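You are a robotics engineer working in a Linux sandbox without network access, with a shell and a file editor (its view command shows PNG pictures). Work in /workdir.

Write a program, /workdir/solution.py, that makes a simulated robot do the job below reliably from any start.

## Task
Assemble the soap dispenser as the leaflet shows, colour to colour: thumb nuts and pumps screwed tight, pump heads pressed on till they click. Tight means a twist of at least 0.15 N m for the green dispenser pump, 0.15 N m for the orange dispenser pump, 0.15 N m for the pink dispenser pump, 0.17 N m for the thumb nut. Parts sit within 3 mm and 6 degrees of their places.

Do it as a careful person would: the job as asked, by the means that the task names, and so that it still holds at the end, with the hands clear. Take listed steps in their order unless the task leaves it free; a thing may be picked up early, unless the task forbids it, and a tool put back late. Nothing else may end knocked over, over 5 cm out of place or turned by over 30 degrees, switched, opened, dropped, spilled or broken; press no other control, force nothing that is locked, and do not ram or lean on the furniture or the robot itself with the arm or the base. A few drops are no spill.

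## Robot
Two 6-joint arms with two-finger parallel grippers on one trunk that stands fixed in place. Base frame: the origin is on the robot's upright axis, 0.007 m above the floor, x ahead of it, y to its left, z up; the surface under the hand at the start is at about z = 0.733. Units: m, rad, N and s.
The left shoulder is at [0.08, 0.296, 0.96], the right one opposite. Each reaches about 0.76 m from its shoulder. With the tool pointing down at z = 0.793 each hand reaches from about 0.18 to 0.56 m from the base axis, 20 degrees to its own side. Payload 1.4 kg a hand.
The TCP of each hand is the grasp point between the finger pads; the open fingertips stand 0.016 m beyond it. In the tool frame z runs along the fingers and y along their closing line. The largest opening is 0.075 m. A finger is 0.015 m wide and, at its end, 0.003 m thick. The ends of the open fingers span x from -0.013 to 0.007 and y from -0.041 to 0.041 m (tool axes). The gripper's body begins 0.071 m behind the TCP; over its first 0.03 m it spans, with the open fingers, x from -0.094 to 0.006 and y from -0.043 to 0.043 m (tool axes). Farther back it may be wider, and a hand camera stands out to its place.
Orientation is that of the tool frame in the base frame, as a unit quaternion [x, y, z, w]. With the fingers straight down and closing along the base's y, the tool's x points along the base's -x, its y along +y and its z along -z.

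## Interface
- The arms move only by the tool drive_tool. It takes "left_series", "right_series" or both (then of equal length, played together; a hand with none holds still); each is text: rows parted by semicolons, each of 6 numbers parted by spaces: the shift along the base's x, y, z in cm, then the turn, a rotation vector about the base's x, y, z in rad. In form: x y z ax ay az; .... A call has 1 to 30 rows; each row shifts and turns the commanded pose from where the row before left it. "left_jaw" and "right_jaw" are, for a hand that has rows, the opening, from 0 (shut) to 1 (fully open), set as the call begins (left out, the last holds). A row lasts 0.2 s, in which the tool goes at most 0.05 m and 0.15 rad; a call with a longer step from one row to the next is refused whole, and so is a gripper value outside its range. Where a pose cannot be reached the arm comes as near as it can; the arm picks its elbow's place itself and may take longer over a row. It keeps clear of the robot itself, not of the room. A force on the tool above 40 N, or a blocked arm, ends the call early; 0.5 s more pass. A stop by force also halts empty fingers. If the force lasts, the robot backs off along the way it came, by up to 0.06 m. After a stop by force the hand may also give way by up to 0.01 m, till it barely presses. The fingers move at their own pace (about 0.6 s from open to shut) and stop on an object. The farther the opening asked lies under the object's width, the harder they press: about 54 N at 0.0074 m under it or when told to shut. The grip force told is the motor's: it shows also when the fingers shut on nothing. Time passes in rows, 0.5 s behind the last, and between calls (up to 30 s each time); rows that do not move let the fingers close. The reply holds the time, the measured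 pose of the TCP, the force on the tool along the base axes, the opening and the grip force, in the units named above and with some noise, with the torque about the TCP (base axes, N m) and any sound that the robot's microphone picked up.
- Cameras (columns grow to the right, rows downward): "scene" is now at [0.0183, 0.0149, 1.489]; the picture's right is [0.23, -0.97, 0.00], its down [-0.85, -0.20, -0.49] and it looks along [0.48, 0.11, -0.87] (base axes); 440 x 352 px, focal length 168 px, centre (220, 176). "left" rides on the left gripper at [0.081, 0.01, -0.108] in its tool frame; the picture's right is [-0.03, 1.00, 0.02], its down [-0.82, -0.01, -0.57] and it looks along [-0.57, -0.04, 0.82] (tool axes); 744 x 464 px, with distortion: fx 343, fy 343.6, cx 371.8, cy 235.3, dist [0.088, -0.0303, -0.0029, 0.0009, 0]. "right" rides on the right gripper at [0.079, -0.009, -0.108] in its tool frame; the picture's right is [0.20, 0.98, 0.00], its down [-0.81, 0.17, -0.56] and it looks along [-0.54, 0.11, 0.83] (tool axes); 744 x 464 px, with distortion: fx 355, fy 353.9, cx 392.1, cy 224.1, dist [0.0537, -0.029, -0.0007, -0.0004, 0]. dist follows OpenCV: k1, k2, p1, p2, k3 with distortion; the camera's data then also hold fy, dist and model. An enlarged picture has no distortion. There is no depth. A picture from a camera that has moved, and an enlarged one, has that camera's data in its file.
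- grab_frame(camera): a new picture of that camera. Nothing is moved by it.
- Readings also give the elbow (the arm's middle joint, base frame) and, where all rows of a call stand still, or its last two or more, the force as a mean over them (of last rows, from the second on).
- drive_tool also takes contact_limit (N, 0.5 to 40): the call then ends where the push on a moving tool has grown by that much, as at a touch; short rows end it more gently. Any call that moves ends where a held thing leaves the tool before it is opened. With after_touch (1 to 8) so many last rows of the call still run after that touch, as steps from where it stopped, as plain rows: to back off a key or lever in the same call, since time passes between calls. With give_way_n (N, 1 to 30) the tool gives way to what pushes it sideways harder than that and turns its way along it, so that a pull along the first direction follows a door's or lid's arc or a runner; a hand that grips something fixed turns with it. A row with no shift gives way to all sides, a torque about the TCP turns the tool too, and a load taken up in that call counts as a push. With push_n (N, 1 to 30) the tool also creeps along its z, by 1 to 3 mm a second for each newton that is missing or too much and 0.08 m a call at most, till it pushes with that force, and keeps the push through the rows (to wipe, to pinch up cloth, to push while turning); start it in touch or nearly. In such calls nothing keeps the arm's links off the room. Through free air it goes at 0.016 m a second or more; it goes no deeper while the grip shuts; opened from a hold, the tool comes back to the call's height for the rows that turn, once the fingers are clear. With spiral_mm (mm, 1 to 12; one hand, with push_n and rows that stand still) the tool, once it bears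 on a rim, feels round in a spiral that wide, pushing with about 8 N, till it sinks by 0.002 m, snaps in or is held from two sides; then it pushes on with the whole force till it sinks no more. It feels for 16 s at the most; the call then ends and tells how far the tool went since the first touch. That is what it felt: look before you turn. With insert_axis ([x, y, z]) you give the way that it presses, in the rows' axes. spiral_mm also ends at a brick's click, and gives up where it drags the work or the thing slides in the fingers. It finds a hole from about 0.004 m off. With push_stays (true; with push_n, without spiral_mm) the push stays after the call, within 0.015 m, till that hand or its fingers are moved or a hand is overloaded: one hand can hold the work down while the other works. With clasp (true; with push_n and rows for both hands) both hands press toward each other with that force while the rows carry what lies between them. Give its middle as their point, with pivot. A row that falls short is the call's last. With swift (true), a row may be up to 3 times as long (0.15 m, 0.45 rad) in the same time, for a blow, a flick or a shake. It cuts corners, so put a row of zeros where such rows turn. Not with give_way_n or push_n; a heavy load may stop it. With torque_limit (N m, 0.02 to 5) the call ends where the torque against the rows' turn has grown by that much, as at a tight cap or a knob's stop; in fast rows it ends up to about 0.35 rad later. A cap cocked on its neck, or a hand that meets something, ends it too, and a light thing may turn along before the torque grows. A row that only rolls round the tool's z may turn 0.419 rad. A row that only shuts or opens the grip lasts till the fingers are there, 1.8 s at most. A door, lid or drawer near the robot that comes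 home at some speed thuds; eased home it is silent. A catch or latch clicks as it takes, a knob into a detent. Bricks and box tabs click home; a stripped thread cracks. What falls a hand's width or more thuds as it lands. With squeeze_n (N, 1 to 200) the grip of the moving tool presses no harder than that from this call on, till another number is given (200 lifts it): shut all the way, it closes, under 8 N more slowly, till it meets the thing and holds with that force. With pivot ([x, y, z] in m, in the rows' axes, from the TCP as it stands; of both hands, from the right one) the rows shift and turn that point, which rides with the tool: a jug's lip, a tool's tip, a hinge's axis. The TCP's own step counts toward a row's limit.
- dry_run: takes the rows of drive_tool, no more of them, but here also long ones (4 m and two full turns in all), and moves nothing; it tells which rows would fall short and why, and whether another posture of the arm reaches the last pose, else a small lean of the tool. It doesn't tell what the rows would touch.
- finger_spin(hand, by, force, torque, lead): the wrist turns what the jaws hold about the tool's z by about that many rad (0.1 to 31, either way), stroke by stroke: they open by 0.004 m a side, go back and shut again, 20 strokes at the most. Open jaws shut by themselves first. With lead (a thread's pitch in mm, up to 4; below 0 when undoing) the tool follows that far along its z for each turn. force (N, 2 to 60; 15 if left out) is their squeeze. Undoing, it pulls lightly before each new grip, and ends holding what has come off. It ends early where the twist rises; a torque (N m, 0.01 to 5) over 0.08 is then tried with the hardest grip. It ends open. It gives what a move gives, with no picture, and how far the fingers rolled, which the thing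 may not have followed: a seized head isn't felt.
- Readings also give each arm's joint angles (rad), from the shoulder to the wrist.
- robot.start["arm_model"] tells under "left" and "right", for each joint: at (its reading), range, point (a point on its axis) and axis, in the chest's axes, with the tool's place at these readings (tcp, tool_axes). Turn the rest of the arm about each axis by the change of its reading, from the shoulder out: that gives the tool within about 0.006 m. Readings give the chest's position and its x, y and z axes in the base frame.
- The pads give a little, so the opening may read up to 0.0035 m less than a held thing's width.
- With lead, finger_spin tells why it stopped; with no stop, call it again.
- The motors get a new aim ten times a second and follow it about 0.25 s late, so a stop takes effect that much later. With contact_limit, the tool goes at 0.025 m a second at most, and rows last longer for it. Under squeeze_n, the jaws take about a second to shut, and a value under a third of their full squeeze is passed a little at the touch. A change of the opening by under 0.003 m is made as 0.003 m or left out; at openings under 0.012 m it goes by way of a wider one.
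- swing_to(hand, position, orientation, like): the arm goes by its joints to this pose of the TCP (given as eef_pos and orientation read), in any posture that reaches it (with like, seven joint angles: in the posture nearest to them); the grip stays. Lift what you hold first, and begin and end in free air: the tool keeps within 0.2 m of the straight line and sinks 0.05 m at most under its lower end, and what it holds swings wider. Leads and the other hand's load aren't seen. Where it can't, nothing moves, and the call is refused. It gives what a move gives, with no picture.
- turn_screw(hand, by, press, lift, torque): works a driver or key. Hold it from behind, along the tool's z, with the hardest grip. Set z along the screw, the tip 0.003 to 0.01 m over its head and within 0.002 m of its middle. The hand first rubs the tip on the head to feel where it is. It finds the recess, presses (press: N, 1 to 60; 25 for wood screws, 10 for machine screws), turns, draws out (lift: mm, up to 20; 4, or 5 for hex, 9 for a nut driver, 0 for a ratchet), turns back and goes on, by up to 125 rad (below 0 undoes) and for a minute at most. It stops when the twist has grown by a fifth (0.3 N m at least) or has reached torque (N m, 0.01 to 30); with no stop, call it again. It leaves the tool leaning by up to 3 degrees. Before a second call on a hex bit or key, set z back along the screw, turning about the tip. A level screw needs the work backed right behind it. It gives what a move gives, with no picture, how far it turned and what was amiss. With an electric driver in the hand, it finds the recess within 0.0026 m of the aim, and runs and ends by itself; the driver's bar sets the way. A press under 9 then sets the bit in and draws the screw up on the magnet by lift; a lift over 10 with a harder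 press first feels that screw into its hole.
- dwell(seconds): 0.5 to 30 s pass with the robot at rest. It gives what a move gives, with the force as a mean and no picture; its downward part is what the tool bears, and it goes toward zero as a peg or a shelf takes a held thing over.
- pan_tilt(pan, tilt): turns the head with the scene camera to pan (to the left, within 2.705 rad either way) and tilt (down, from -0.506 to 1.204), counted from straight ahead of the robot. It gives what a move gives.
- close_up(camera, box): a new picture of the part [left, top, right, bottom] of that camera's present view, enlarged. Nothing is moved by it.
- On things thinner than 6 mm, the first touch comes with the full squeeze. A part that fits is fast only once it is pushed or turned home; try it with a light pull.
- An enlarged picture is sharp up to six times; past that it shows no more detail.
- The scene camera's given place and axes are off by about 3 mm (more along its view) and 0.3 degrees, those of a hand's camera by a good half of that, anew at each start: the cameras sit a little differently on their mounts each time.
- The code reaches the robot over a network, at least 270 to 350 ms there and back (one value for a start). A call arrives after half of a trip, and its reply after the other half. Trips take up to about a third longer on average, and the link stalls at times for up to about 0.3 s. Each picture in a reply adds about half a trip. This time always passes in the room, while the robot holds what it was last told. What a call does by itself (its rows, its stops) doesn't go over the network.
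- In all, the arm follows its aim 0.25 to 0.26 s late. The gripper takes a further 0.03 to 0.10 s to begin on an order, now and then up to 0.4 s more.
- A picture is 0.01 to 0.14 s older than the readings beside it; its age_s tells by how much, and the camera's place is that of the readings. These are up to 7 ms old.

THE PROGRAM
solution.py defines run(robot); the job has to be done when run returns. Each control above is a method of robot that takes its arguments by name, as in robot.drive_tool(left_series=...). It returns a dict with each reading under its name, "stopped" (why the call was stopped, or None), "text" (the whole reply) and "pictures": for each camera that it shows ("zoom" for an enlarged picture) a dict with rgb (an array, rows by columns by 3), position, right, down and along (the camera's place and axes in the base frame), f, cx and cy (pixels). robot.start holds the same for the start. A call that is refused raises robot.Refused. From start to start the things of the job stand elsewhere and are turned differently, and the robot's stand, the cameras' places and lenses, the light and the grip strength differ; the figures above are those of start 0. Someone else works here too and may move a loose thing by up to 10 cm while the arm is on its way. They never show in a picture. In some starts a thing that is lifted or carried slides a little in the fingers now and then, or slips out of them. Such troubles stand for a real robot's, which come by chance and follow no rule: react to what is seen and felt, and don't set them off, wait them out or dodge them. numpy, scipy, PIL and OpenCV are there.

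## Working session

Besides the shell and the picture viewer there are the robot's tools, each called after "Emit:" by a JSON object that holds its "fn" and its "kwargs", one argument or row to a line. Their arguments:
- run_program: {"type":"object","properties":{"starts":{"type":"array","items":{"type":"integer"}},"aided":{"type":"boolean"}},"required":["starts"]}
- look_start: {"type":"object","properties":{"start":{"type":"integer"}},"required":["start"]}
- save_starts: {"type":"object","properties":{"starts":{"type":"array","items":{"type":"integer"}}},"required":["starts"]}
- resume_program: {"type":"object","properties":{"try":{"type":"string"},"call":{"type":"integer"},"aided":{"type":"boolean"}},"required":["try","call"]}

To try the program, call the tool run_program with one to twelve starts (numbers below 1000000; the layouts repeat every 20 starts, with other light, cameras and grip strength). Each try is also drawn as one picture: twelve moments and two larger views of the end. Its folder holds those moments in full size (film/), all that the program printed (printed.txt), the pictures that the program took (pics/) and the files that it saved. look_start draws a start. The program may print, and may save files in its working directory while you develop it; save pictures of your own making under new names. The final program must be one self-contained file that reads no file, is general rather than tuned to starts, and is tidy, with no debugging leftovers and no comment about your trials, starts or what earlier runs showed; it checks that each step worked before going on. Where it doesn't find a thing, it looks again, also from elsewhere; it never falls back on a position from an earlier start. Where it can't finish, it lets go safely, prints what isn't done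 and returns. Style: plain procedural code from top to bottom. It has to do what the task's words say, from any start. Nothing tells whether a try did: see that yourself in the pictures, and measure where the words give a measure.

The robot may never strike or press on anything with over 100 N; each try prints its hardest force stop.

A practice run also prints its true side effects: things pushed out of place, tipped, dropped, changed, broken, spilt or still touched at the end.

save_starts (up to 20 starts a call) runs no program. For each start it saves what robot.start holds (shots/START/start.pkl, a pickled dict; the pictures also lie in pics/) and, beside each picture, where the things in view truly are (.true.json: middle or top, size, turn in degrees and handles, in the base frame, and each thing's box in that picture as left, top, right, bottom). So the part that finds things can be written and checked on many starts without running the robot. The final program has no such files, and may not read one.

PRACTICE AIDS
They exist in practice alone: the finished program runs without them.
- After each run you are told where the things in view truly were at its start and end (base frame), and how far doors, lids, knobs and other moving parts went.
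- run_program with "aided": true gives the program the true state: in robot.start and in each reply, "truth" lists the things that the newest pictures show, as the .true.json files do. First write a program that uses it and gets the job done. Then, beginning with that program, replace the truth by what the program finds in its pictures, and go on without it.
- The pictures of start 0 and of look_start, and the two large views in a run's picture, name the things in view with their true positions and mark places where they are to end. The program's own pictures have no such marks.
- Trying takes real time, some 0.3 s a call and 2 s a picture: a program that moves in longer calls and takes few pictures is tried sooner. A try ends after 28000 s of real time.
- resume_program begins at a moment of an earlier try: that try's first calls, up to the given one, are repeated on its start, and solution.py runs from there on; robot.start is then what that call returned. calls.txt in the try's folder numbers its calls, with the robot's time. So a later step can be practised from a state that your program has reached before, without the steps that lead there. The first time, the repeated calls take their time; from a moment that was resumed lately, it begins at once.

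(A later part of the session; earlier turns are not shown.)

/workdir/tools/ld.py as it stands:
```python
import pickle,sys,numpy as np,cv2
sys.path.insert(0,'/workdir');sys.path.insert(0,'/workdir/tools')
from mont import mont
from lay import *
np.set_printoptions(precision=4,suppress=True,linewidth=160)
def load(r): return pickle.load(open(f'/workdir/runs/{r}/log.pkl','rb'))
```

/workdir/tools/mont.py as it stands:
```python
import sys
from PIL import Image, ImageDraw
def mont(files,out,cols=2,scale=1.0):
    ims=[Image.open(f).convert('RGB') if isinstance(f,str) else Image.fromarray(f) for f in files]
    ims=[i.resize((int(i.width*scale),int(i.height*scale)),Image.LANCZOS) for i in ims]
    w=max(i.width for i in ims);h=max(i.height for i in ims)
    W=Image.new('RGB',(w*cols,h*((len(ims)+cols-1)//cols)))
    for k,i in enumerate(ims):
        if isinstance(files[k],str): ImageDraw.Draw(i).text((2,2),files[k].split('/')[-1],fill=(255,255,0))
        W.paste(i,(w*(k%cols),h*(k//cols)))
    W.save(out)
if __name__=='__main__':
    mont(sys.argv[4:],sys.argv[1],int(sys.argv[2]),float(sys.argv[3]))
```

```bash
cd /workdir; cat src/f_find.py
```

```text
# ---------------------------------------------------------------- finding the board

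# One camera can't tell size from distance: the board is put at this height, and the arms then find the scale.
BOARD_HEIGHT = 0.755


def set_size(size, order=tuple(COLOURS)):
    WORLD.update(size=size, order=order)
    WORLD["board"] = {"T": np.eye(4), "shape": board_shape(order), "landmark": True}


def board_guesses(view):
    """The board's two likeliest poses in the base frame, from matching its plan with the picture laid flat."""
    step, reach = 0.008, 48
    ground = np.dstack(np.meshgrid(np.arange(-0.2, 1.2, step), np.arange(-0.85, 0.85, step), BOARD_HEIGHT))
    flat = cv2.remap(view["soft"], project(view, ground)[0].astype(np.float32), None, cv2.INTER_LINEAR) + 8
    redness = np.log(flat[..., 0] / flat[..., 1])
    redness = np.clip(redness - np.median(redness[flat[..., 1] > 8]), -0.3, 0.3)
    around = np.dstack(np.meshgrid(*[np.arange(-reach, reach + 1) * step] * 2, 0))
    guesses = []
    for yaw in np.radians(np.arange(0, 180, 3)):
        x, y, _ = np.abs(around @ rot(UP * yaw)).T
        inside, margin = (x < 0.28) & (y < 0.145), (x < 0.33) & (y < 0.18)
        plan = (inside / inside.sum() - (margin & ~inside) / (margin & ~inside).sum()).T
        _, score, _, (column, row) = cv2.minMaxLoc(cv2.matchTemplate(redness, plan.astype(np.float32), cv2.TM_CCORR))
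        guesses.append((score, yaw, ground[row + reach, column + reach]))
    _, yaw, middle = max(guesses, key=lambda guess: guess[0])
    return [pose(middle) @ spin(yaw + flip) @ pose([0, 0.054, 0]) for flip in (0, np.pi)]


def fit_board(view):
    """Tie the world frame to the board in a head picture; returns the share of its edges that were found."""
    given, fits = view["T"], []
    set_size(0.975, (ANY,) * 3)
    for guess in board_guesses(view):
        trial = dict(view, T=inv(guess) @ given)
        away = np.r_[0.04 * trial["T"][:3, 3], 0, 0, 0]
        for doubt in (1, 0.3):
            fit = align([trial], [WORLD["board"]], [0], [trial], np.zeros(3),
                        np.c_[spread([0.012 * doubt, 0.012 * doubt, 0], [0.3, 0.3, 3 * doubt]), away * doubt])
        fits.append((fit["score"], fit["found"], trial["T"]))
    _, found, eye = max(fits, key=lambda fit: fit[0])
    factor = (given[2, 3] - BOARD_HEIGHT) / eye[2, 3]
    eye[:3, 3] *= factor
    base = spin(rotvec(eye[:3, :3] @ given[:3, :3].T)[2])
    WORLD.update(eye=eye, base=shifted(base, eye[:3, 3] - apply(base, given[:3, 3])))
    set_size(0.975 * factor, WORLD["order"])
    return found


def head_picture(robot, middle, zoom):
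    reply = robot.close_up(camera="scene", box=zoom_box(WORLD["lens"]["hidden"].shape[::-1], middle, zoom))
    return view_of(reply["pictures"]["zoom"])


def overview(robot):
    """The work area as the head camera sees it, pieced together from enlarged pictures."""
    lens = dict(WORLD["lens"], T=WORLD["eye"])
    zoom, frame = min(6.0, 1120 / lens["f"]), np.array(lens["hidden"].shape[::-1])
    points = np.stack(np.meshgrid(*np.linspace(*WORK_AREA, 40).T, [-0.01, 0.03]), -1).reshape(-1, 3)
    uv = np.clip(project(lens, points[apply(inv(WORLD["base"]), points)[:, 0] > 0.175])[0], 0, frame - 1) * zoom
    corner, pitch = uv.min(0), frame - 6
    size = np.ptp(uv, axis=0).astype(int)
    centre = lens["c"] * zoom - corner
    rgb, covered = np.zeros((*size[::-1], 3), np.uint8), np.zeros(size[::-1], np.uint8)
    tiles, counts = np.unique((uv - corner) // pitch, axis=0, return_counts=True)
    for tile in tiles[counts > 25]:
        piece = head_picture(robot, (corner + (tile + 0.5) * pitch) / zoom + 0.5, zoom)
        scale = lens["f"] * zoom / piece["f"]
        for source, canvas in ((piece["rgb"], rgb), (1 - piece["hidden"], covered)):
            cv2.warpAffine(source, np.c_[np.eye(2) * scale, centre - scale * piece["c"]], size.tolist(), canvas,
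                           borderMode=cv2.BORDER_TRANSPARENT)
    view = dict(lens, rgb=rgb, soft=softened(rgb), f=lens["f"] * zoom, c=centre,
                hidden=COVERED * cv2.dilate(1 - covered, np.ones((7, 7))))
    hide_arms(view, HANDS)
    return view


def fit_leaflet(view):
    """Find the leaning sheet behind the board by its white rim."""
    lean = pose(R=rot([-0.47, 0, 0]))
    rim = [[(x, 0.006), (x, -0.008)] for x in np.linspace(-0.19, 0.19, 24)]
    rim += [[(side * 0.197, z), (side * 0.223, z)] for side in (-1, 1) for z in np.linspace(0.02, 0.2, 10)]
    rim = np.insert(rim, 1, 0, axis=2)
    feet = np.stack(np.meshgrid(np.arange(-0.25, 0.25, 0.006), np.arange(0.1, 0.26, 0.003), kit(DESK_Z)), -1).reshape(-1, 3)
    whiteness, fits = np.log(view["soft"].min(2) + 10), []
    for yaw in np.radians(np.arange(-15, 16, 1.5)):
        uv = project(view, feet[:, None] + apply(spin(yaw) @ lean, rim).reshape(-1, 3))[0]
        seen = cv2.remap(whiteness, uv.astype(np.float32), None, cv2.INTER_LINEAR, borderMode=cv2.BORDER_REPLICATE)
        score = np.minimum(seen[:, ::2] - seen[:, 1::2], 0.9).mean(1)
        fits.append((score.max(), pose(feet[score.argmax()]) @ spin(yaw) @ lean))
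    sheet = np.array([box(WHITE, span(0, 0.222), (-0.003, 0.08), (-0.005, 0.31))])
    WORLD["screens"] = [{"T": WORLD["base"], "shape": TRUNK}, {"T": max(fits, key=lambda fit: fit[0])[1], "shape": sheet}]


# ---------------------------------------------------------------- finding the parts

# A pixel takes the paint of the nearest row: redness, yellowness and lightness (logarithms) against the board's wood.
TONES = [(ANY, 0, 0.03, -0.19), (ANY, 0.06, 0.44, -0.95), (ANY, -0.5, -0.24, -0.59), (ANY, 0.02, 0.13, -0.06),
         (ANY, -0.06, 1, -0.51), (ANY, 1.6, 0, -0.3), (CHROME, -0.12, -0.55, -0.33), (BLACK, -0.24, -0.53, -0.65),
         (GREEN, -0.55, 0.22, -0.32), (GREEN, -0.88, 0.47, -1.26), (ORANGE, 0.27, 0, 0.22), (ORANGE, 0.56, 0.85, -0.62),
         (PINK, 0.03, -0.65, -0.2), (PINK, 0.29, -0.47, 0.01)]
TONE_WEIGHTS = np.array([1, 0.53, 0.38], np.float32)


def sort_pixels(view):
    """Note for every second pixel which paint it looks like, and what the fixed things would show there."""
    shown = view["hidden"][::2, ::2] == 0
    uv = np.argwhere(shown)[:, ::-1] * 2
    depth, _, paint, face = np.concatenate([cast([WORLD["board"]] + WORLD["screens"], view, some)
                                            for some in np.array_split(uv, 12)], 1)
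    red, green, blue = np.log(view["soft"][::2, ::2][shown] + 6).T
    tone = np.c_[red - green, green - blue, (red + green) / 2]
    wood = (paint == WOOD) & (face == 2)
    tone -= np.median(np.r_[tone[wood], np.tile([0.37, 0.57, 4.58], (400, 1))], 0)
    table = np.array(TONES, np.float32)
    nearest = np.argmin([(((tone - row[1:]) * TONE_WEIGHTS) ** 2).sum(1) for row in table], 0)
    view.update(shown=shown, pixels=uv, depth=depth, looks=table[nearest, 0], light=tone[:, 2],
                paint=np.where((paint == WOOD) & ~wood, ANY, paint))


def as_map(view, values):
    plane = np.zeros(view["shown"].shape, np.float32)
    plane[view["shown"]] = values
    return plane


def weigh_pixels(view, part):
    """Mark the pixels that speak for a part (its colour, with nothing else to account for it) and those against it."""
    if "looks" not in view:
        sort_pixels(view)
    depth, _, paint, _ = cast([p for p in bodies()[1:] if p is not part], view, view["pixels"])
    paint = np.where(depth < view["depth"], paint, view["paint"])
    expected = paint == part["paint"]
    if part["paint"] not in COLOURS:
        lightest = np.select([np.isin(paint, (WOOD, DESK, BROWN)), paint == BLACK, paint == STEEL], [-9, -0.2, 0.5], 9)
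        expected = view["light"] < lightest
    alike = as_map(view, view["looks"] == part["paint"])
    view.update(signs=alike * (1 - cv2.dilate(as_map(view, expected), np.ones((3, 3)))), against=view["shown"] - alike,
                nearest=as_map(view, np.minimum(depth, view["depth"])))


def on_level(view, uv, height):
    eye, ray = view["T"][:3, 3], rays(view, uv)
    return eye + ray * (height - eye[2]) / np.minimum(ray[..., 2:], -0.01)


def sightings(view, part):
    """The middles of the few largest patches that may show the part."""
    solid = cv2.morphologyEx(view["signs"], cv2.MORPH_OPEN, np.ones((2, 2)))
    count, labels = cv2.connectedComponents(cv2.dilate(solid, np.ones((5, 5))).astype(np.uint8))
    rows, columns = np.nonzero(solid)
    area = np.bincount(labels[rows, columns], minlength=count) + 1e-9
    uv = 2 * np.stack([np.bincount(labels[rows, columns], a, count) / area for a in (columns, rows)], 1)
    places = on_level(view, uv, part["radius"] / 2)
    area *= (2 * project(view, places)[1] / view["f"]) ** 2
    area *= ((places[:, :2] > WORK_AREA[0] - 0.03) & (places[:, :2] < WORK_AREA[1] + 0.03)).all(1)
    return [uv[i] for i in np.argsort(-area)[:5] if area[i] > max(0.08 * area.max(), 0.003 * part["radius"])]


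def lattice(middle, cell, half):
    return middle + cell * np.dstack(np.meshgrid(*[np.arange(-half, half + 1)] * 2))


def sketch(view, part, T, uv):
    """Which of these pixels may show the part's colour, and which have to.

    Faces seen edge-on mirror what lies round them, and chrome looks grey only where it mirrors the ceiling."""
    depth, _, paint, face = cast([dict(part, T=T)], view, uv.reshape(-1, 2))
    ray = rays(view, uv.reshape(-1, 2))
    outward = unit(apply(inv(T), view["T"][:3, 3] + ray * depth[:, None]) * [1, 1, 0])
    flat = (face == 2) | (part["shape"][0, 0] == BOX)
    normal = np.where(flat[:, None], np.eye(3)[face % 3], outward) @ T[:3, :3].T
    facing = (unit(ray) * normal).sum(1)
    may = paint == part["paint"]
    if part["paint"] == CHROME:
        may &= (face < 3) & (unit(ray)[:, 2] - 2 * facing * normal[:, 2] > 0.1)
    must = may * np.clip(np.abs(facing) / 0.5, 0.3, 1) ** 2
    return np.c_[may, must].reshape(uv.shape).astype(np.float32)


def votes(view, uv, depth):
    """Pixels for (1) and against (-1) a part at this depth; those that a nearer thing covers don't count."""
    signs, against, nearest = (cv2.remap(view[key], (uv / 2).astype(np.float32), None, cv2.INTER_LINEAR)
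                               for key in ("signs", "against", "nearest"))
    return np.dstack([signs, -against * np.where(nearest > depth, 1, 0.15)]).astype(np.float32)


def coverage(view, part):
    """The area, against a usual one, by which the part's outline holds more pixels for it than against it."""
    middle, depth = project(view, middle_of(part))
    uv = lattice(middle, part["radius"] * view["f"] / depth / 24, 28)
    usual = 4 * np.prod(np.sort(part["shape"][0, 5:8])[1:])
    return (sketch(view, part, part["T"], uv) * votes(view, uv, depth - 0.015)).sum() * (part["radius"] / 24) ** 2 / usual


def tops_under(part, view, uv):
    """The heights of the level tops on which a part may lie that is seen at this pixel."""
    tops = [(DESK_Z, -900, 900, -900, 900), (0, -289, 289, -204, 94), (FLOOR_Z, -147, 147, -40, 40), (RACK_Z, 200, 240, -170, 60)]
    tops += [(11.7, -35, 35, -117, -73)] * (part["kind"] == "bar")
    tops += [(BAR_TOP, -135, 135, -17, 17)] * any(p["kind"] == "bar" and p["fitted"] for p in WORLD["parts"])
    heights = []
    for height, left, right, front, back in kit(tops):
        x, y, _ = on_level(view, uv, height + 0.7 * part["middle"][2])
        inside = min(x - left, right - x, y - front, back - y)
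        heights += [height] * int(inside > -0.004 - 0.5 * part["middle"][2])
        if height == 0 and inside > 0.012 + part["middle"][2]:
            del heights[0]
    return heights


def ways_to_lie(part, view, uv):
    """Poses over the origin in which a part seen at this pixel may lie: on a top, or leaning on the board's rim."""
    poses = []
    for P in resting_poses(part):
        standing = abs(P[2, 2]) > 0.99
        turns = {"nut": [0], "bottle": HEADINGS[:12], "bar": HEADINGS / 2}.get(part["kind"] * int(standing), HEADINGS)
        poses += [spin(a) @ P for a in turns]
    ways = [shifted(P, height * UP) for height in tops_under(part, view, uv) for P in poses]
    if part["kind"] == "pump" and abs(on_level(view, uv, kit(RACK_Z + 8))[0] - kit(RACK_X)) < 0.042:
        ways.append(pose(kit([0, 0, RACK_Z])))
    x, y, _ = on_level(view, uv, 0.005)
    rims = np.array([x, y, -x, -y]) - kit([289, 94, 289, 204])
    if -0.008 < rims.max() < part["radius"] + 0.015:
        steep = min(np.arcsin(kit(-DESK_Z) / part["radius"] / 1.4), 0.65)
        for P in poses if part["kind"] != "nut" else poses[:1] + poses[1:-1:3] + poses[-1:]:
            R = rot(rot(UP * rims.argmax() * np.pi / 2)[:, 1] * steep) @ P[:3, :3]
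            ways.append(pose(-np.r_[(R @ part["middle"])[:2], (part["outline"] @ R[2]).min() - kit(DESK_Z)], R))
    return ways


def likely_poses(view, part, middle):
    """The poses whose outlines best cover the part's colour round a pixel."""
    found = []
    for P in ways_to_lie(part, view, middle):
        height = apply(P, part["middle"])[2]
        place = on_level(view, middle, height)
        depth = project(view, place)[1]
        if 0.05 < depth < 1.5:
            cell = part["radius"] * view["f"] / depth / 16
            outline = sketch(view, part, shifted(P, place * [1, 1, 0]), lattice(middle, cell, 18))
            scores = cv2.matchTemplate(votes(view, lattice(middle, cell, 32), depth - 0.015), outline, cv2.TM_CCORR)
            _, score, _, shift = cv2.minMaxLoc(scores)
            found.append((score * cell ** 2, shifted(P, on_level(view, middle + cell * (np.array(shift) - 14), height) * [1, 1, 0])))
    found.sort(key=lambda f: -f[0])
    kept = []
    for score, T in found:
        alike = [K for K in kept if np.abs(K[2] - T[2]).max() < 0.002]
        if score > 0.7 * found[0][0] and len(alike) < 3 and all(np.abs(K - T).max() > 0.3 for K in alike):
            kept.append(T)
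    return kept[:10]


def lies_level(part, T):
    return T[2, 2] > 0.999 or min(np.abs(P[2, :3] - T[2, :3]).max() for P in resting_poses(part)) < 0.03


def resting_doubt(part, shift, turn):
    """How a part that lies still may be off from where it is thought to be."""
    if lies_level(part, part["T"]):
        return without_spin(part, spread([shift, shift, 0.0003], [0.1, 0.1, turn]))
    return without_spin(part, spread([shift, shift, 0.0012], turn))


def without_spin(part, root):
    """A doubt less the turn of a round part about its own axis."""
    axis = part["T"][:3, 2] * (part["kind"] in ("nut", "pump"))
    return np.r_[root[:3], root[3:] - np.outer(axis, axis @ root[3:])]


def judge(views, part, T, root=None):
    """Fit the part to the views, beginning at pose T: its merit, the share of edges found and the fitted pose."""
    part["T"] = T
    root = resting_doubt(part, 0.0012 + part["radius"] / 40, 6) if root is None else root
    fit = align(views, bodies(), [index_of(part)], [part], middle_of(part), root)
    merit = np.mean([coverage(view, part) for view in views]) * min(1, fit["found"] / 0.35) ** 2
    merit += 2 * fit["score"] * min(1, fit["count"] / 25)
    outline = apply(part["T"], part["outline"][None, ::5])
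    outline = outline[:, (part["outline"][::5, 2] > -0.001)]
    for things, most in ((furniture()[:1], 0.3), ([p for p in bodies()[1:] if p is not part], 0.15)):
        merit -= np.clip(-30 * (distances(things, outline, 0.0, 0.001)[0] + 0.003), 0, most)
    merit -= 0.06 * (not lies_level(part, T)) + 0.25 * (part["kind"] in ("pump", "bar") and T[2, 2] < 0.9)
    outside = np.maximum(WORK_AREA[0] - middle_of(part)[:2], middle_of(part)[:2] - WORK_AREA[1]).max()
    return merit - 20 * max(outside + 0.01, 0), fit["found"], part["T"]


def recognise(views, part, least=0.4):
    """Find a part in the views and note its pose. False if it isn't there."""
    for view in views:
        weigh_pixels(view, part)
    known = [T for T in [part["last"]] + rack_seats() * (part["kind"] == "pump") if T is not None]
    known += [shifted(seat, height * UP) for seat in seats_of(part) for height in {0, float(kit(DROPS[part["kind"]][1]))}]
    poses = [T for T in known if max(coverage(view, dict(part, T=T)) for view in views) > 0.1 - 0.3 * (part["paint"] == CHROME)]
    poses += [T for view in views for middle in sightings(view, part) for T in likely_poses(view, part, middle)]
    poses = [T for T in poses if all(np.linalg.norm(apply(T, part["middle"]) - p) > 0.02 for p in part["ruled_out"])]
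    fits = sorted((judge(views, part, T) for T in poses), key=lambda fit: -fit[0])
    trace("recognised", part, fits)
    part.update(T=None, sure=False)
    if fits and fits[0][0] > least:
        merit, found, T = fits[0]
        rival = max([m for m, _, R in fits if np.abs((R - T)[:3, 2:] / [0.2, 0.004]).max() > 1], default=0)
        part.update(T=T, sure=merit > max(1.2, rival + 0.2) and found > 0.55 and T[2, 2] > 0.999)
        if part["sure"] or part["last"] is None:
            part["last"] = T
    return part["T"] is not None


def survey(robot, view=None):
    """Find all loose parts with the head camera; one whose place it can't see is taken to be still there."""
    view = view or overview(robot)
    keep("survey", view)
    for part in WORLD["parts"]:
        before = part["T"]
        if not part["fitted"]:
            recognise([view], part)
            if before is not None and not part["sure"] and coverage(view, dict(part, T=before)) > -0.3:
                part["T"] = before


def read_pockets(view):
    """The pockets' colours from the left."""
    depth = cast(bodies()[1:], view, view["pixels"])[0]
    looks = [view["looks"][(view["paint"] == paint) & (view["depth"] < depth)] for paint in WORLD["order"]]
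    return max(itertools.permutations(COLOURS), key=lambda order: sum((l == p).sum() for l, p in zip(looks, order)))


def get_bearings(robot):
    """Find the board, the leaflet and the parts, turning the head if the board isn't in sight."""
    WORLD.update(parts=[], screens=[], lens=view_of(robot.start["pictures"]["scene"]))
    for pan in (0.0, 0.6, -0.6, None):
        if fit_board(WORLD["lens"]) > 0.5:
            break
        require(pan is not None, "the board isn't to be seen")
        robot.pan_tilt(pan=pan, tilt=1.0)
        WORLD["lens"] = view_of(robot.grab_frame(camera="scene")["pictures"]["scene"])
    fit_leaflet(dict(WORLD["lens"], T=WORLD["eye"]))
    for hand in HANDS:
        ARM[hand]["rest"] = rest_posture(hand)
        park(robot, hand)
    closer = head_picture(robot, project(dict(WORLD["lens"], T=WORLD["eye"]), np.zeros(3))[0], 380 / WORLD["lens"]["f"])
    require(fit_board(closer) > 0.45, "the board isn't to be made out")
    fit_leaflet(dict(closer, T=WORLD["eye"]))
    set_size(WORLD["size"])
    view = overview(robot)
    align([view], bodies(), [0], [view], np.zeros(3), spread([0.002, 0.002, 0.003], 0.2))
    WORLD["eye"] = view["T"]
    WORLD["parts"] = [new_part(kind, paint) for kind, paints in CONTENTS.items() for paint in paints]
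    for part in parts_of("bottle"):
        recognise([view], part)
    set_size(WORLD["size"], read_pockets(view))
    sort_pixels(view)
    survey(robot, view)


def viewing_poses(place, reaches):
    """Tool poses from which a hand camera sees a place just beyond its fingertips, and how far off each is."""
    attitudes = [pose(place, tool_axes(heading, lean)) for heading in HEADINGS for lean in np.arange(-0.9, 1.0, 0.15)]
    return (np.array([A @ pose([0.34 * r - 0.08, 0, 0.108 - 0.94 * r]) for r in reaches for A in attitudes]),
            np.repeat(reaches, len(attitudes)))


def watch(robot, hand):
    """Bring the free hand's camera round to see a held part from the side, for one camera tells its distance poorly."""
    part, helper = ARM[hand]["held"], other_hand(hand)
    place = middle_of(part) - 0.012 * UP
    T, reaches = viewing_poses(place, [0.24, 0.3, 0.37, 0.45])
    q, room = solve(helper, T)
    q, reaches, eyes = q[room > 0.08], reaches[room > 0.08], (T[room > 0.08] @ ARM[helper]["mount"])[:, :3, 3]
    clear = clearance(helper, q, obstacles())
    sight, own = unit(eyes - place), unit(true_camera(hand, CALIBRATION["x"])[:3, 3] - middle_of(part))
    balls, radii = arm_balls(hand, joints(hand)[None], ARM[hand]["opening"])
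    offsets = balls - apply(part["T"], part["outline"][::len(part["outline"]) // 24])[:, None]
    along = np.maximum(offsets @ sight.T, 0)
    shaded = ((offsets ** 2).sum(2)[..., None] - along ** 2 < radii[:, None] ** 2).any(1).mean(0)
    cost = 5 * shaded + 3 * view_blocked(eyes, place, part) + 4 * (sight @ own) ** 2 + 3 * np.maximum(0.3 - sight[:, 2], 0)
    cost += 4 * reaches + 0.6 * np.linalg.norm((q - joints(helper)) * LEVERS, axis=1) + 40 * (0.03 - clear)
    for i in np.argsort(cost + 99 * (clear < 0.018))[:9:3]:
        if clear[i] >= 0.018 and travel(robot, helper, q[i]) and locate_hand(robot, helper, part)["located"]:
            trace("watch", helper, cost[i], shaded[i], sight[i] @ own, sight[i, 2], reaches[i], clear[i])
            ARM[helper]["watched"] = part
            return


def look_at(robot, place, earlier, part):
    """A hand camera's view of a place from close by and from another side than the earlier views, or None."""
    T, reaches = viewing_poses(place, np.array([0.175, 0.215, 0.275, 0.345]) + min(part["radius"], 0.06))
    options = []
    for hand in HANDS:
        q, room = solve(hand, T)
        at = np.flatnonzero(room > 0.08)
        if len(at):
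            camera = T[at] @ ARM[hand]["mount"]
            sight = unit(camera[:, :3, 3] - place)
            points, radii = arm_balls(hand, q[at], FULL_OPENING)
            clear = distances(obstacles(), points, radii)
            if any(bottle["T"] is None for bottle in parts_of("bottle")):
                clear = np.minimum(clear, (points[..., 2] - radii).min(1) - 0.1)
            cost = 8 * reaches[at] + 3 * view_blocked(camera[:, :3, 3], place, part) + 5 * np.maximum(0.65 - sight[:, 2], 0)
            cost += 1.2 * np.linalg.norm((q[at] - joints(hand)) * LEVERS, axis=1) + 40 * (0.03 - clear)
            cost += (camera[:, :3, 2] * unit(camera[:, :3, 3])).sum(1)
            for view in earlier:
                cost += 12 * np.maximum(sight @ unit(view["T"][:3, 3] - place) - 0.75, 0)
            able = (clear > 0.015) & (trunk_room(hand, q[at]) > 0.01)
            options += [(c, hand, angles) for c, angles in zip(cost[able], q[at][able])]
    for _, hand, q in sorted(options, key=lambda option: option[0])[:12:4]:
        if park(robot, other_hand(hand)) and travel(robot, hand, q):
            return locate_hand(robot, hand, part)
    return None


def inspect(robot, part):
    """Make sure of a part's pose with two views from close by, and follow it up if it shows elsewhere."""
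    for _ in range(3):
        place, views = middle_of(part), []
        for _ in range(2):
            views += filter(None, [look_at(robot, place, views, part)])
        keep(part["name"], *views)
        if not views:
            return
        if not recognise(views, part, 0.5):
            part["ruled_out"].append(place)
            if not recognise(views[-1:], part):
                return
        elif np.linalg.norm(middle_of(part) - place) < 0.025:
            resting = judge(views, part, part["T"])
            free = judge(views, part, part["T"], without_spin(part, spread(0.002, 8)))
            trace("recognised", part, [free])
            T = (free if free[0] > resting[0] + 0.15 else resting)[2]
            part.update(T=T, last=T, sure=True)
            return


def hunt(robot, part):
    """Search the work area with the hand cameras, first where the head camera can't see."""
    spots = np.stack(np.meshgrid(*np.linspace(*WORK_AREA, 30).T, 0.004), -1).reshape(-1, 3)

    def shown(view, reach):
        uv, depth = project(view, spots)
        return in_sight(view, uv) & (depth > 0.05) & (depth < np.minimum(reach, cast(bodies(), view, uv)[0]))

    head = dict(WORLD["lens"], T=WORLD["eye"], hidden=np.zeros_like(WORLD["lens"]["hidden"]))
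    hide_arms(head, HANDS)
    chance = np.where(shown(head, 9), 0.1, 1) * (distances(obstacles(), spots[:, None], 0.0) > 0.002)
    if part["last"] is not None:
        chance /= 0.1 + np.linalg.norm((spots - part["last"][:3, 3])[:, :2], axis=1)
    near = np.linalg.norm(spots[:, None] - spots, axis=2) < 0.06
    for _ in range(14):
        best = np.argmax(near @ chance * (chance > 0))
        view = look_at(robot, spots[best], [], part)
        chance[near[best]] *= 0.3
        if view is not None:
            chance[shown(view, 0.4)] *= 0.05
            keep("hunt " + part["name"], view)
            if recognise([view], part):
                inspect(robot, part)
        if part["T"] is not None:
            return


def locate(robot, part):
    """Make sure of where a part lies: by a close look, else with the head camera, else by a search."""
    if part["T"] is not None and not part["sure"]:
        inspect(robot, part)
    if part["T"] is None:
        for hand in HANDS:
            park(robot, hand)
        survey(robot)
        if part["T"] is not None and not part["sure"]:
            inspect(robot, part)
    if part["T"] is None:
        hunt(robot, part)
    part["ruled_out"] = []
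    return part["T"] is not None
```

```bash
cd /workdir; ls runs/019_start101 | head -40; head -30 exp/e9.py; cat tools/tr.sh; cat tools/dry.py; cat tools/why.py; grep STATE runs/019_start101/trace.txt
```

```text
calls.txt
film
film.png
log.pkl
pics
printed.txt
solution.py
state_cal.pkl
state_end.pkl
state_fet_green_head0.pkl
state_fet_nut2.pkl
state_fet_nut3.pkl
state_fet_orange_head4.pkl
state_fet_pink_head1.pkl
state_fit_bar0.pkl
state_fit_green_bottle2.pkl
state_fit_green_head0.pkl
state_fit_green_pump1.pkl
state_fit_nut0.pkl
state_fit_nut1.pkl
state_fit_orange_bottle1.pkl
state_fit_orange_head2.pkl
state_fit_orange_pump2.pkl
state_fit_pink_bottle0.pkl
state_fit_pink_head1.pkl
state_fit_pink_pump0.pkl
trace.txt
views.pkl

def spiral(robot,hand,force,mm):
    arm=ARM[hand];t0=ROB['clock']
    try:
        reply=robot.drive_tool(**{hand+"_series":"0 0 0 0 0 0"},push_n=force,spiral_mm=mm,insert_axis=[0,0,-1])
    except robot.Refused as r:
        trace('refused',r);return
    take_readings(reply);trace('drive',hand,reply);trace('spiral took',ROB['clock']-t0)
def trials(robot,part,offsets,last=None):
    for _ in range(3):
        require(locate(robot,part),'not found')
        hand,G,width,seat,is_seat=choose_move(part,RISES[part['kind']],0,True)
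        trace("do", part["name"], hand, is_seat, "lean", np.degrees(np.arctan2(-G[2, 0], -G[2, 2])))
        pick_up(robot,hand,part,G,width)
        if is_seat: break
        put_down(robot,hand,seat)
    kind,(rim,rest)=part['kind'],kit(DROPS[part['kind']])
    carry_over(robot,hand,seat,RISES[kind])
    if kind=='pump': lower_onto(robot, hand, seat, kit(52), kit(20), kit([[0, 0, -43]]), range(8))
    H=part['in_hand']
    for i,(dx,dy,mm,f) in enumerate(offsets):
        above=shifted(centred(part,seat),np.r_[dx,dy,0]/1000+(rim+0.004)*UP)
        slide(robot,hand,holding_at(hand,shifted(part['T'],(above[2,3]+.002-part['T'][2,3])*UP)),0.004)
        slide(robot,hand,holding_at(hand,above),0.004)
        settle(robot,hand,holding_at(hand,above),points=above[None,:3,3],upright=0.2)
        locate_hand(robot,hand,part);b=counterpart(part)
        trace('BEFORE',kind,dx,dy,mm,f,mine(part),truth_of(part),truth_of(b) if b else fm(seat[:3,3]*1e3))
        spiral(robot,hand,f,mm);show(hand,part,seat,'spiral')
        hand_picture(robot,hand);trace('AFTER',mine(part),truth_of(part),truth_of(b) if b else '')
        ARM[hand]['aim']=ARM[hand]['q']+ARM[hand]['bias'];restate_aims(robot);show(hand,part,seat,'eased')
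#!/bin/bash
# tr.sh run from to pattern
awk -v a=$2 -v b=$3 '$1>=a && $1<=b' /workdir/runs/$1/trace.txt | grep -E "^[0-9]+ [0-9/]+ ($4)" | sed -E 's/ n=[0-9]+//; s/ c=0.00//; s/\[ /[/g; s/ \]/]/g; s/-0\. /0 /g; s/([0-9])\. /\1 /g; s/ yaw / y/g; s/ tilt / t/g; s/^([0-9]+) [0-9/]+/\1/' | cut -c1-${5:-170}
import dv,sys,os
from dv import *
S={}
class R:
    Refused=KeyError
    def drive_tool(s,**k):
        h='left' if 'left_series' in k else 'right';A=ARM[h]
        q=np.clip(A['q'],A['aim']-FRICTION,A['aim']+FRICTION);A['moved']=q-A['q'];A['q']=q;S['n']+=1
        if h+'_jaw' in k: A['opening']=k[h+'_jaw']*.075 or S['w']
        carry(h);stop=None
        if 'torque_limit' in k:
            S['t']+=1
            if sys._getframe(3).f_locals['turned']>(34 if S['p']['kind']=='nut' else 13): stop='torque'
        c=distances(obstacles(A['held'],S['p']),*arm_balls(h,q[None],A['opening']))[0]
        if c<-.001 and not(A['jaw']==0 and A['held'] is None) and not(S['p'] and S['p']['fitted'] and h+'_jaw' in k) and sys._getframe(3).f_code.co_name not in('lower_onto','press_home','put_on_seat','turn_by_strokes'): print('  HIT %.1f'%(c*1e3),S['p'] and S['p']['name'],[sys._getframe(i).f_code.co_name for i in (2,3,4)])
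        return dict(text='snap',stopped=stop)
og=dv.grip
def grip(r,h,p,w,f=200): S['w']=w;og(r,h,p,w,f)
def tr(w,*a):
    if w=='plan': S['plan']='%.1f %.1f'%(a[1],a[3])
    if w=='do' and (not a[2] or sum(map(float,S['plan'].split()))>4): print(' ',a[0],a[1],'lean %.0f'%a[4],S['plan'],'' if a[2] else 'via '+a[5])
    if w=='stretch': print('  stretch',a[0],fm(a[1]),fm(a[2]))
    if w=='early' and a[2]>a[1]+1.5: print('  early',a[0],'%.1f %.1f'%a[1:])
ofp=dv.fit_part;ofe=dv.fetch_early;ops=dv.plan_strokes
def fit_part(r,p,w): S['p']=p;ofp(r,p,w)
def fetch_early(r,p,w): S['p']=p;ofe(r,p,w)
def plan_strokes(*a):
    r=ops(*a)
    if not r or r[3]<1.2: print('    strokes',a[0]['name'],r and (r[0],round(np.degrees(r[3])),round(np.degrees(np.arctan2(-r[1][2,0],-r[1][2,2])))))
    return r
def recognise(v,p,*a): p['sure']=True;return True
N=lambda *a,**k:None
dv.__dict__.update(grip=grip,trace=tr,fit_part=fit_part,fetch_early=fetch_early,plan_strokes=plan_strokes,show=N,keep=N,save_state=N,weigh_pixels=N,survey=N,restate_aims=N,coverage=lambda *a:1,recognise=recognise,judge=lambda v,p,T,*a:(1,1,T),
  align=lambda *a,**k:dict(found=.8,score=.4,far=0,count=99),hand_views=lambda *a:[{}],locate_hand=lambda r,h,p=None:dict(T=true_camera(h,CALIBRATION['x']),located=True),twist_home=lambda *a:True,Spy=lambda r:r,tie_truth=N,get_bearings=N)
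tk,wk=dv.take_readings,dv.wake
def setup(n):
    dv.take_readings,dv.wake=tk,wk;fake_world(n);dv.take_readings=dv.wake=N;S.update(n=0,t=0,p=None)
    f=[f for f in sorted(glob.glob('/workdir/runs/*/state_seen.pkl')) if int(f.split('start')[1].split('/')[0])%20==n]
    P=WORLD['parts']
    if f:
        W=pickle.load(open(f[-1],'rb'))[0];P=[dict(p,T=pose(p['T'][:3,3]*WORLD['size']/W['size'],p['T'][:3,:3])) for p in W['parts'] if p['T'] is not None]
    WORLD['parts']=[]
    for p in P:
        if all(np.linalg.norm((p['T']-o['T'])[:3,3])>.01 for o in WORLD['parts']): WORLD['parts'].append(dict(new_part(p['kind'],p['paint']),T=p['T'],sure=True))
    for h in HANDS: ARM[h]['rest']=rest_posture(h)
for n in map(int,sys.argv[1:]):
    setup(n);t=time.time();print('==',n,len(WORLD['parts']));dv.run(R());print('  calls',S['n'],'%.0fs'%(time.time()-t),flush=True)
# why.py layout name : why is there no grasp
import sys;A=sys.argv[1:];sys.argv=sys.argv[:1]
from dry import *
def why(p):
    G,own,W=grasp_table(p);P=p['T'];things=obstacles(p)
    print(p['name'],mine(p),'axis',fm(P[:3,2],2),'front',fm(-P[:3,1],2),'base',fm(apply(inv(WORLD['base']),middle_of(p)),3),'fwd',fm(WORLD['base'][:3,0],2))
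    for h in HANDS:
        ok=np.isfinite(own);T=(P@G)[ok];w=np.broadcast_to(W[:,None],own.shape)[ok];n=[len(T)]
        m=(T[:,2,2]<-.15)&(abs(T[:,2,1])<.4);T,w=T[m],w[m];n.append(len(T))
        q,room=solve(h,T);m=room>.02;T,w,q=T[m],w[m],q[m];n.append(len(T))
        (l,hv),more=solve(h,np.array([shifted(T,LIFT*UP),hovering(T)]));m=more.min(0)>0;T,w,q,l,hv=T[m],w[m],q[m],l[m],hv[m];n.append(len(T))
        if not len(T): print(' ',h,n);continue
        tr=np.min([trunk_room(h,a) for a in(q,l,hv)],0);m=tr>.0008;n.append(m.sum())
        c=np.array([[distances([t],*arm_balls(h,a[None],x+JAW_ROOM))[0] for t in things] for a,x in zip(q[m][:400],w[m])])
        print(' ',h,'all/level/reach/lift/trunk',n,'best clear',len(c) and fm(np.sort(c.min(1))[::-1][:3]*1e3),len(c) and [things[i].get('name',i) for i in c[np.argsort(-c.min(1))[:3]].argmin(1)])
    f=taking_costs(p);print('  first',f.min(),np.isfinite(f).sum())
if __name__=='__main__':
  for a in A:
    n,name=a.split(':');setup(int(n));print('==',n)
    for p in WORLD['parts']:
        if p['name']==name.replace('_',' ') and p['T'][2,2]<.99: why(p)
35 83/75 STATE cal
35 83/77 STATE fet_orange_head4
35 83/78 STATE fet_nut3
35 83/78 STATE fet_nut2
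35 83/80 STATE fet_pink_head1
35 83/81 STATE fet_green_head0
67 131/129 STATE fit_green_bottle2
131 231/228 STATE fit_orange_bottle1
188 341/357 STATE fit_pink_bottle0
229 408/423 STATE fit_bar0
350 633/875 STATE fit_nut1
515 911/1324 STATE fit_nut0
651 1115/1690 STATE fit_orange_pump2
752 1272/1897 STATE fit_green_pump1
879 1454/2173 STATE fit_pink_pump0
952 1573/2312 STATE fit_orange_head2
1020 1673/2459 STATE fit_pink_head1
1061 1727/2556 STATE fit_green_head0
1062 1732/2558 STATE end
```

```bash
cd /workdir; cat src/a_kin.py | sed -n 60,141p; tools/tr.sh 019_start109 50 70 '.' 230
```

```text
    """T shifted by d[:3] and turned about its own origin by d[3:], both in the outer axes."""
    return pose(T[:3, 3] + d[:3], rot(d[3:6]) @ T[:3, :3])


def gap(A, B):
    """The nudge that takes pose A to pose B."""
    return np.r_[B[:3, 3] - A[:3, 3], rotvec(B[:3, :3] @ A[:3, :3].T)]


def wrap(a):
    return (a + np.pi) % (2 * np.pi) - np.pi


def tool_axes(heading, lean):
    """Fingers closing level, leaning from straight down toward the heading."""
    return rot(UP * heading) @ rot([0, np.pi - lean, 0])


# ---------------------------------------------------------------- kinematics

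JOINT_AXIS = (2, 1, 1, 1, 2, 0)
LINKS = np.array([[0.02, 0, 0], [0, 0, 0.264], [0.245, 0, 0.06], [0.074, 0, 0], [0, 0, 0], [0.1663, 0, -0.044]])
FLANGE = np.array([[0.0, 0, 1], [0, 1, 0], [-1, 0, 0]])
JOINT_LOW = np.array([-2.5, -1.536, -1.536, -1.536, -1.536, -2.059])
JOINT_HIGH = np.array([2.5, 2.059, 1.483, 1.536, 1.536, 2.059])
JOINT_ZERO = np.array([0, 0, np.pi / 2, 0, np.pi / 2, 0])
JOINT_SIGN = {"left": np.array([-1, 1, 1, 1, 1, -1]), "right": np.array([1, 1, 1, 1, -1, 1])}
ARM_BASE = {"left": np.array([0.06, 0.3, 0.96]), "right": np.array([0.06, -0.3, 0.96])}


def chain(hand, q):
    """Joint places, joint axes and tool pose for joint angles of any batch shape."""
    q = np.asarray(q, float)
    batch = q.shape[:-1]
    R = np.broadcast_to(np.eye(3), batch + (3, 3))
    p = np.broadcast_to(ARM_BASE[hand], batch + (3,))
    places, axes = [], []
    for j, k in enumerate(JOINT_AXIS):
        places.append(p)
        axes.append(R[..., k])
        a, b = (k + 1) % 3, (k + 2) % 3
        M = np.zeros(batch + (3, 3))
        M[..., k, k] = 1
        M[..., a, a] = M[..., b, b] = np.cos(q[..., j])
        M[..., b, a] = np.sin(q[..., j])
        M[..., a, b] = -M[..., b, a]
        R = R @ M
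        p = p + R @ LINKS[j]
    T = np.zeros(batch + (4, 4))
    T[..., :3, :3], T[..., :3, 3], T[..., 3, 3] = R @ FLANGE, p, 1
    return np.stack(places, -2), np.stack(axes, -2), T


def fk(hand, q):
    return chain(hand, q)[2]


def jacobian(hand, q):
    places, axes, T = chain(hand, q)
    return np.r_[np.cross(axes, T[:3, 3] - places).T, axes.T]


def ik(hand, T):
    """Joint angles for tool poses, and how far (rad) they stay from limits and from a stretched arm."""
    R = T[..., :3, :3] @ FLANGE.T
    w = T[..., :3, 3] - R @ LINKS[5] - ARM_BASE[hand]
    q1 = np.arctan2(w[..., 1], w[..., 0])
    c, s = np.cos(q1)[..., None], np.sin(q1)[..., None]
    ahead, side = c * R[..., 0, :] + s * R[..., 1, :], c * R[..., 1, :] - s * R[..., 0, :]
    q5 = np.arcsin(np.clip(side[..., 0], -1, 1))
    q6 = np.arctan2(-side[..., 2], side[..., 1])
    pitch = np.arctan2(-R[..., 2, 0], ahead[..., 0])
    r = np.hypot(w[..., 0], w[..., 1]) - LINKS[0, 0] - LINKS[3, 0] * np.cos(pitch)
    h = w[..., 2] + LINKS[3, 0] * np.sin(pitch)
    upper, fore = LINKS[1, 2], np.linalg.norm(LINKS[2])
    cos_bend = (r * r + h * h - upper ** 2 - fore ** 2) / (2 * upper * fore)
    bend = np.arccos(np.clip(cos_bend, -1, 1))
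    q2 = np.arctan2(r, h) - np.arctan2(fore * np.sin(bend), upper + fore * np.cos(bend))
    q3 = bend - np.arctan2(LINKS[2, 0], LINKS[2, 2])
    q = np.stack([q1, q2, q3, wrap(pitch - q2 - q3), q5, q6], -1)
    room = np.minimum(q - JOINT_LOW, JOINT_HIGH - q).min(-1)
    return q, np.minimum(room, np.where(cos_bend < 1, bend, 1 - cos_bend) - 0.25)
52 locate left found=0.90 far=1.9 [-0.5 -2 0.7][-0.1 0 -0.2]
53 seen nut f=0.58 s=0.18 c=0.09 [0.2 0.3 0.1][0 0 -0.] at [172.5 46.2 9.3] y-0 t0.0 TRUE [171.6 45.5 7.9] y18 t0
55 locate left found=0.76 far=5.0 [-2.8 -4.7 -0.1][-0.1 0.1 -0.4]
56 seen nut f=0.57 s=0.13 c=0.08 [-0.7 -0.1 -0.2][0 0 -0.] at [171.8 46.1 9.1] y-0 t0.0 TRUE [171.6 45.5 7.9] y18 t0
65 settle left 7 36.89
65 TROUBLE nut the hand doesn't get round it
```

```bash
cd /workdir; sed -n 1,3p runs/019_start109/calls.txt | cut -c1-250; awk '$1>=50 && $1<=66' runs/019_start109/calls.txt | cut -c1-330; tools/tr.sh 019_start109 35 52 'do|stretch|plan|early' 200
cat > /tmp/q.py <<E
import pickle,numpy as np
L=pickle.load(open('/workdir/runs/019_start109/log.pkl','rb'))
np.set_printoptions(precision=3,suppress=True,linewidth=200)
for h,a,q,w,c in L:
    if 100<c<150: print(h,c,a,(a-q)*1e3//1,w[:3])
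E
python3 /tmp/q.py
```

```text
1 3.7 s drive_tool
2 6.3 s drive_tool
3 6.7 s close_up
50 129.3 s drive_tool
51 131.2 s drive_tool
52 131.6 s close_up
53 132.2 s close_up
54 134.6 s drive_tool
55 135.0 s close_up
56 135.7 s close_up
57 138.6 s drive_tool
58 139.7 s drive_tool
59 140.8 s drive_tool
60 142.0 s drive_tool
61 143.1 s drive_tool
62 144.2 s drive_tool
63 145.7 s drive_tool
64 146.8 s drive_tool
65 148.0 s drive_tool
66 149.4 s drive_tool
48 early nut inf inf
48 early nut inf inf
48 stretch left 0.91 [10.99 9.76 0.]
48 plan nut 1.57 1.14 4.46
48 do nut left False lean 47.67 [-214.6 16.7 9.1] y60 t0.0
right 103.1 [ 0.16   0.993 -0.754  0.663  0.499 -0.565] [  6.  25. -28.   2.  11.  -8.] [-5.2 -1.2 -0.8]
right 106.2 [ 0.426  0.822 -0.626  0.737  0.123 -0.139] [  5. -22.  -1.  11.  -9.   7.] [ 0.8  0.6 -0.1]
right 110.8 [-0.006 -0.312  0.106  1.314 -0.007  0.004] [-6. -4.  1. 15. -5.  5.] [1.5 0.9 0.8]
left 117.1 [-0.399  0.95  -0.669  0.598  0.022  0.073] [ -1.  14.  -5. -16.   0.   7.] [-4.7  1.9 -0.7]
left 127.2 [-0.399  0.95  -0.669  0.598  0.022  0.073] [-1. 14. -5. -7.  2.  7.] [-0.8  1.   0. ]
left 129.3 [-0.427  1.111 -0.88   0.396  0.218 -0.46 ] [ -4.  12.   5. -24.  10.  -7.] [-5.3  3.  -0.6]
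left 131.2 [-0.413  1.181 -0.668  0.135  0.218 -0.457] [ 3. 20.  1. -6.  5.  2.] [-1.7 -0.1  1.3]
left 134.6 [-0.407  1.279 -0.774  0.123  0.198 -0.446] [  1.  46.  -7. -54.  -1.   3.] [-12.6   5.7   7.1]
left 138.6 [-0.396  1.481 -1.13   0.294  0.212 -0.44 ] [  0.  71.   0. -31.  30.  -7.] [-12.4   4.8   9.2]
left 139.7 [-0.396  1.489 -1.13   0.285  0.189 -0.438] [ -1.  58.  38. -41.  12.  -6.] [-3.5  3.1  7.8]
left 140.8 [-0.396  1.546 -1.164  0.317  0.184 -0.437] [-1. 92. 33.  6. 11. -3.] [-8.4  2.8 12.7]
left 142.0 [-0.406  1.461 -1.085  0.274  0.2   -0.447] [-5. 45. 42. -6. 23. -5.] [0.5 0.6 8.5]
left 143.1 [-0.402  1.486 -1.123  0.306  0.21  -0.447] [-3. 66. 17.  6. 28. -2.] [-2.5  1.5  8.9]
left 144.2 [-0.402  1.541 -1.136  0.315  0.215 -0.447] [-2. 84. 64.  2. 23. -1.] [-9.1  4.9 16. ]
left 145.7 [-0.402  1.464 -1.09   0.278  0.18  -0.447] [ -3.  31.  70. -16.  -6.   0.] [-0.9  0.3  8.6]
left 146.8 [-0.402  1.482 -1.047  0.286  0.183 -0.447] [ 1. 84. 34. 36. -6.  3.] [-1.   1.4 12.5]
left 148.0 [-0.402  1.532 -1.078  0.279  0.204 -0.441] [ -2. 112.  43.   9.  17.   7.] [-8.1  4.5 15.1]
left 149.4 [-0.401  1.421 -1.122  0.267  0.188 -0.451] [ -3.  16.   3. -59.   3.  -2.] [-11.1   6.4   5. ]
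```

```bash
cd /workdir; ls runs/019_start109/film; cat runs/019_start109/printed.txt | head -20; ls runs/019_start109/pics | sed -n 1,80p | tr '\n' ' ' | cut -c1-900; cat tools/cv.py; sed -n 1,60p tools/dv.py
```

```text
00_0s.png
01_64s.png
02_135s.png
03_221s.png
04_371s.png
05_567s.png
06_950s.png
07_1179s.png
08_1459s.png
09_1809s.png
10_2232s.png
11_2624s.png
Trouble with the nut: the hand doesn't get round it
Trouble with the nut: the hand doesn't get round it
Trouble with the nut: the hand doesn't get round it
Trouble with the pink bottle: it doesn't sit on its seat
Trouble with the pink bottle: it isn't where it was expected
Trouble with the pink bottle: the fingers didn't close on it as they should
Trouble with the pink bottle: no grasp takes it to its seat
Trouble with the nut: no hand gets at it
Trouble with the nut: no hand gets at it
Trouble with the nut: it isn't where it was expected
Trouble with the nut: it isn't to be found
Trouble with the nut: no hand gets at it
Trouble with the nut: no hand gets at it
Trouble with the nut: it isn't to be found
Trouble with the nut: it isn't to be found
Trouble with the nut: no hand gets at it
Trouble with the nut: no hand gets at it
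Trouble with the nut: it isn't where it was expected
Trouble with the nut: it doesn't go onto its seat
Trouble with the nut: no hand gets at it
000_left.json 000_left.png 000_right.json 000_right.png 000_scene.json 000_scene.png 004_zoom.json 004_zoom.png 005_zoom.json 005_zoom.png 006_zoom.json 006_zoom.png 007_zoom.json 007_zoom.png 008_zoom.json 008_zoom.png 009_zoom.json 009_zoom.png 010_zoom.json 010_zoom.png 011_zoom.json 011_zoom.png 012_zoom.json 012_zoom.png 016_zoom.json 016_zoom.png 019_zoom.json 019_zoom.png 021_zoom.json 021_zoom.png 024_zoom.json 024_zoom.png 027_zoom.json 027_zoom.png 031_zoom.json 031_zoom.png 034_zoom.json 034_zoom.png 036_zoom.json 036_zoom.png 039_zoom.json 039_zoom.png 042_zoom.json 042_zoom.png 045_zoom.json 045_zoom.png 046_zoom.json 046_zoom.png 047_zoom.json 047_zoom.png 048_zoom.json 048_zoom.png 049_zoom.json 049_zoom.png 050_zoom.json 050_zoom.png 051_zoom.json 051_zoom.png 052_zoom.json 052_zoom.png 055_zoom.json 055_zoom.png 057_zoom.json 057_zoom.png 062_zoom.json 062_zoom.png 067_z
# cv.py out run:n,n,n ... : crops of kept confirm/held views round the part
import sys
from dv import *
def part_of(w,W,V):
    name=w.split(' ',1)[1] if w.split()[0] in('confirm','held','hunt') else w
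    P=[p for p in W['parts'] if p['name']==name and p['T'] is not None]
    if not P: return None
    v=V[-1];mid=np.array(v['rgb'].shape[1::-1])/2
    return min(P,key=lambda p:np.linalg.norm(project(v,middle_of(p))[0]-mid))
if __name__=='__main__':
    ims=[]
    for a in sys.argv[2:]:
        run,ns=a.split(':');ns=[int(x) for x in ns.split(',')]
        for w,V,W in kept(run,lambda w,n:n in ns):
            WORLD.update(W);p=part_of(w,W,V)
            for v in V:
                im=draw(v,bodies(),[index_of(p)] if p else [0],1)
                im=cv2.resize(im,(496,309),interpolation=cv2.INTER_AREA);cv2.putText(im,'%s %d %s'%(run[4:],W['n'],w),(4,14),0,.45,(255,255,0));ims.append(im)
    while len(ims)%4: ims.append(ims[0]*0)
    sv(sys.argv[1],np.vstack([np.hstack(ims[i:i+4]) for i in range(0,len(ims),4)]))
from ld import *
import glob,time
from ortho import trueB
exec(''.join(open(f).read() for f in sorted(glob.glob('/workdir/src/*.py'))))
def undist(p):
    if 'dist' in p and p.get('dist') is not None and np.any(p['dist']):
        K=np.array([[p['f'],0,p['cx']-.5],[0,p['fy'],p['cy']-.5],[0,0,1]]);K2=K.copy();K2[1,1]=p['f']
        m=cv2.initUndistortRectifyMap(K,np.array(p['dist']),None,K2,p['rgb'].shape[1::-1],cv2.CV_32FC1)
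        p=dict(p);p['rgb']=cv2.remap(p['rgb'],*m,cv2.INTER_CUBIC,borderMode=cv2.BORDER_REPLICATE)
    return p
def draw(view,bodies,wanted=None,s=2,crop=None):
    im=cv2.resize((255*(view['rgb']/255.)**.7).astype(np.uint8),None,fx=s,fy=s,interpolation=cv2.INTER_CUBIC)
    e=expected_edges(view,bodies,range(len(bodies)) if wanted is None else wanted,5)
    if len(e['owner']):
        uv=project(view,placed(e,bodies))[0]
        o,w=candidates(*profiles(view,e,uv,6));ok=(w/(1+o**2)**2).max(1)>.08
        for u,k in zip(uv,ok): cv2.circle(im,tuple(np.round(((u+.5)*s-.5)*16).astype(int).tolist()),10,(0,255,255) if k else (255,0,0),-1,cv2.LINE_AA,4)
    if crop is not None:
        u=project(view,crop[0])[0]*s; im=cv2.getRectSubPix(im,(crop[1],crop[1]),(float(round(u[0]))+.5,float(round(u[1]))+.5))
    return im
exec(open('/workdir/exp/dev1.py').read())
class Fake:
    def __init__(s,n): s.start=start(n);s.start['truth']=layout(n%20)
def fake_world(n):
    WORLD.clear();WORLD.update(size=1.,parts=[],screens=[],order=tuple(COLOURS));GRASPS.clear();r=Fake(n);world_from_truth(r);wake(r);return r
def get(name): return [p for p in WORLD['parts'] if p['name']==name][0]
OUT={}
def kept(*a): return list(lazy(*a))
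def lazy(run,pick=lambda w,n:True):
    with open(f'/workdir/runs/{run}/views.pkl','rb') as f:
        while True:
            try: w,V,W=pickle.load(f)
            except EOFError: return
            if not pick(w,W.get('n')): continue
            for v in V:
                if v['rgb'].ndim<3: v.update({k:cv2.imdecode(v[k],-1) for k in('rgb','hidden')})
                v['soft']=softened(v['rgb'])
                if 'fingers' not in v: v['fingers']=[];v['hidden']=v['hidden']*2
            WORLD['size']=W['size']
            for p in W['parts']: p.update(outline=OUT.get((p['kind'],W['size'])) if (p['kind'],W['size']) in OUT else OUT.setdefault((p['kind'],W['size']),new_part(p['kind'],p['paint'])['outline']),ruled_out=[])
            if 'leaflet' in W: W['screens']=[dict(T=W['base'],shape=TRUNK),W['leaflet']]
            yield w,V,W
CL=np.array([[0,0,255],[150,110,60],[90,50,20],[40,80,70],[0,0,0],[120,120,120],[200,220,255],[255,255,255],[0,255,0],[255,128,0],[255,100,200]],np.uint8)
def classes(v):
    if 'looks' not in v: sort_pixels(v)
    im=CL[as_map(v,v['looks']).astype(int)];im[~v['shown']]=60;return im
def gam(im): return (255*(im/255.)**.7).astype(np.uint8)
def sv(f,im): cv2.imwrite(f,im[...,::-1])
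```

View /workdir/runs/019_start109/film/02_135s.png

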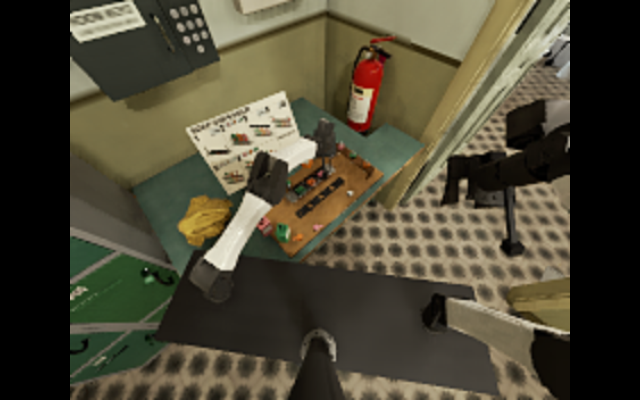

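```bash
cd /workdir; ls runs/019_start109/pics | grep -E '^05[0-9].*png|^06[0-9].*png' | tr '\n' ' '; python3 tools/mont.py /tmp/a.png 2 0.9 runs/019_start109/pics/049_zoom.png runs/019_start109/pics/051_zoom.png
```

```text
050_zoom.png 051_zoom.png 052_zoom.png 055_zoom.png 057_zoom.png 062_zoom.png 067_zoom.png 068_zoom.png 
```

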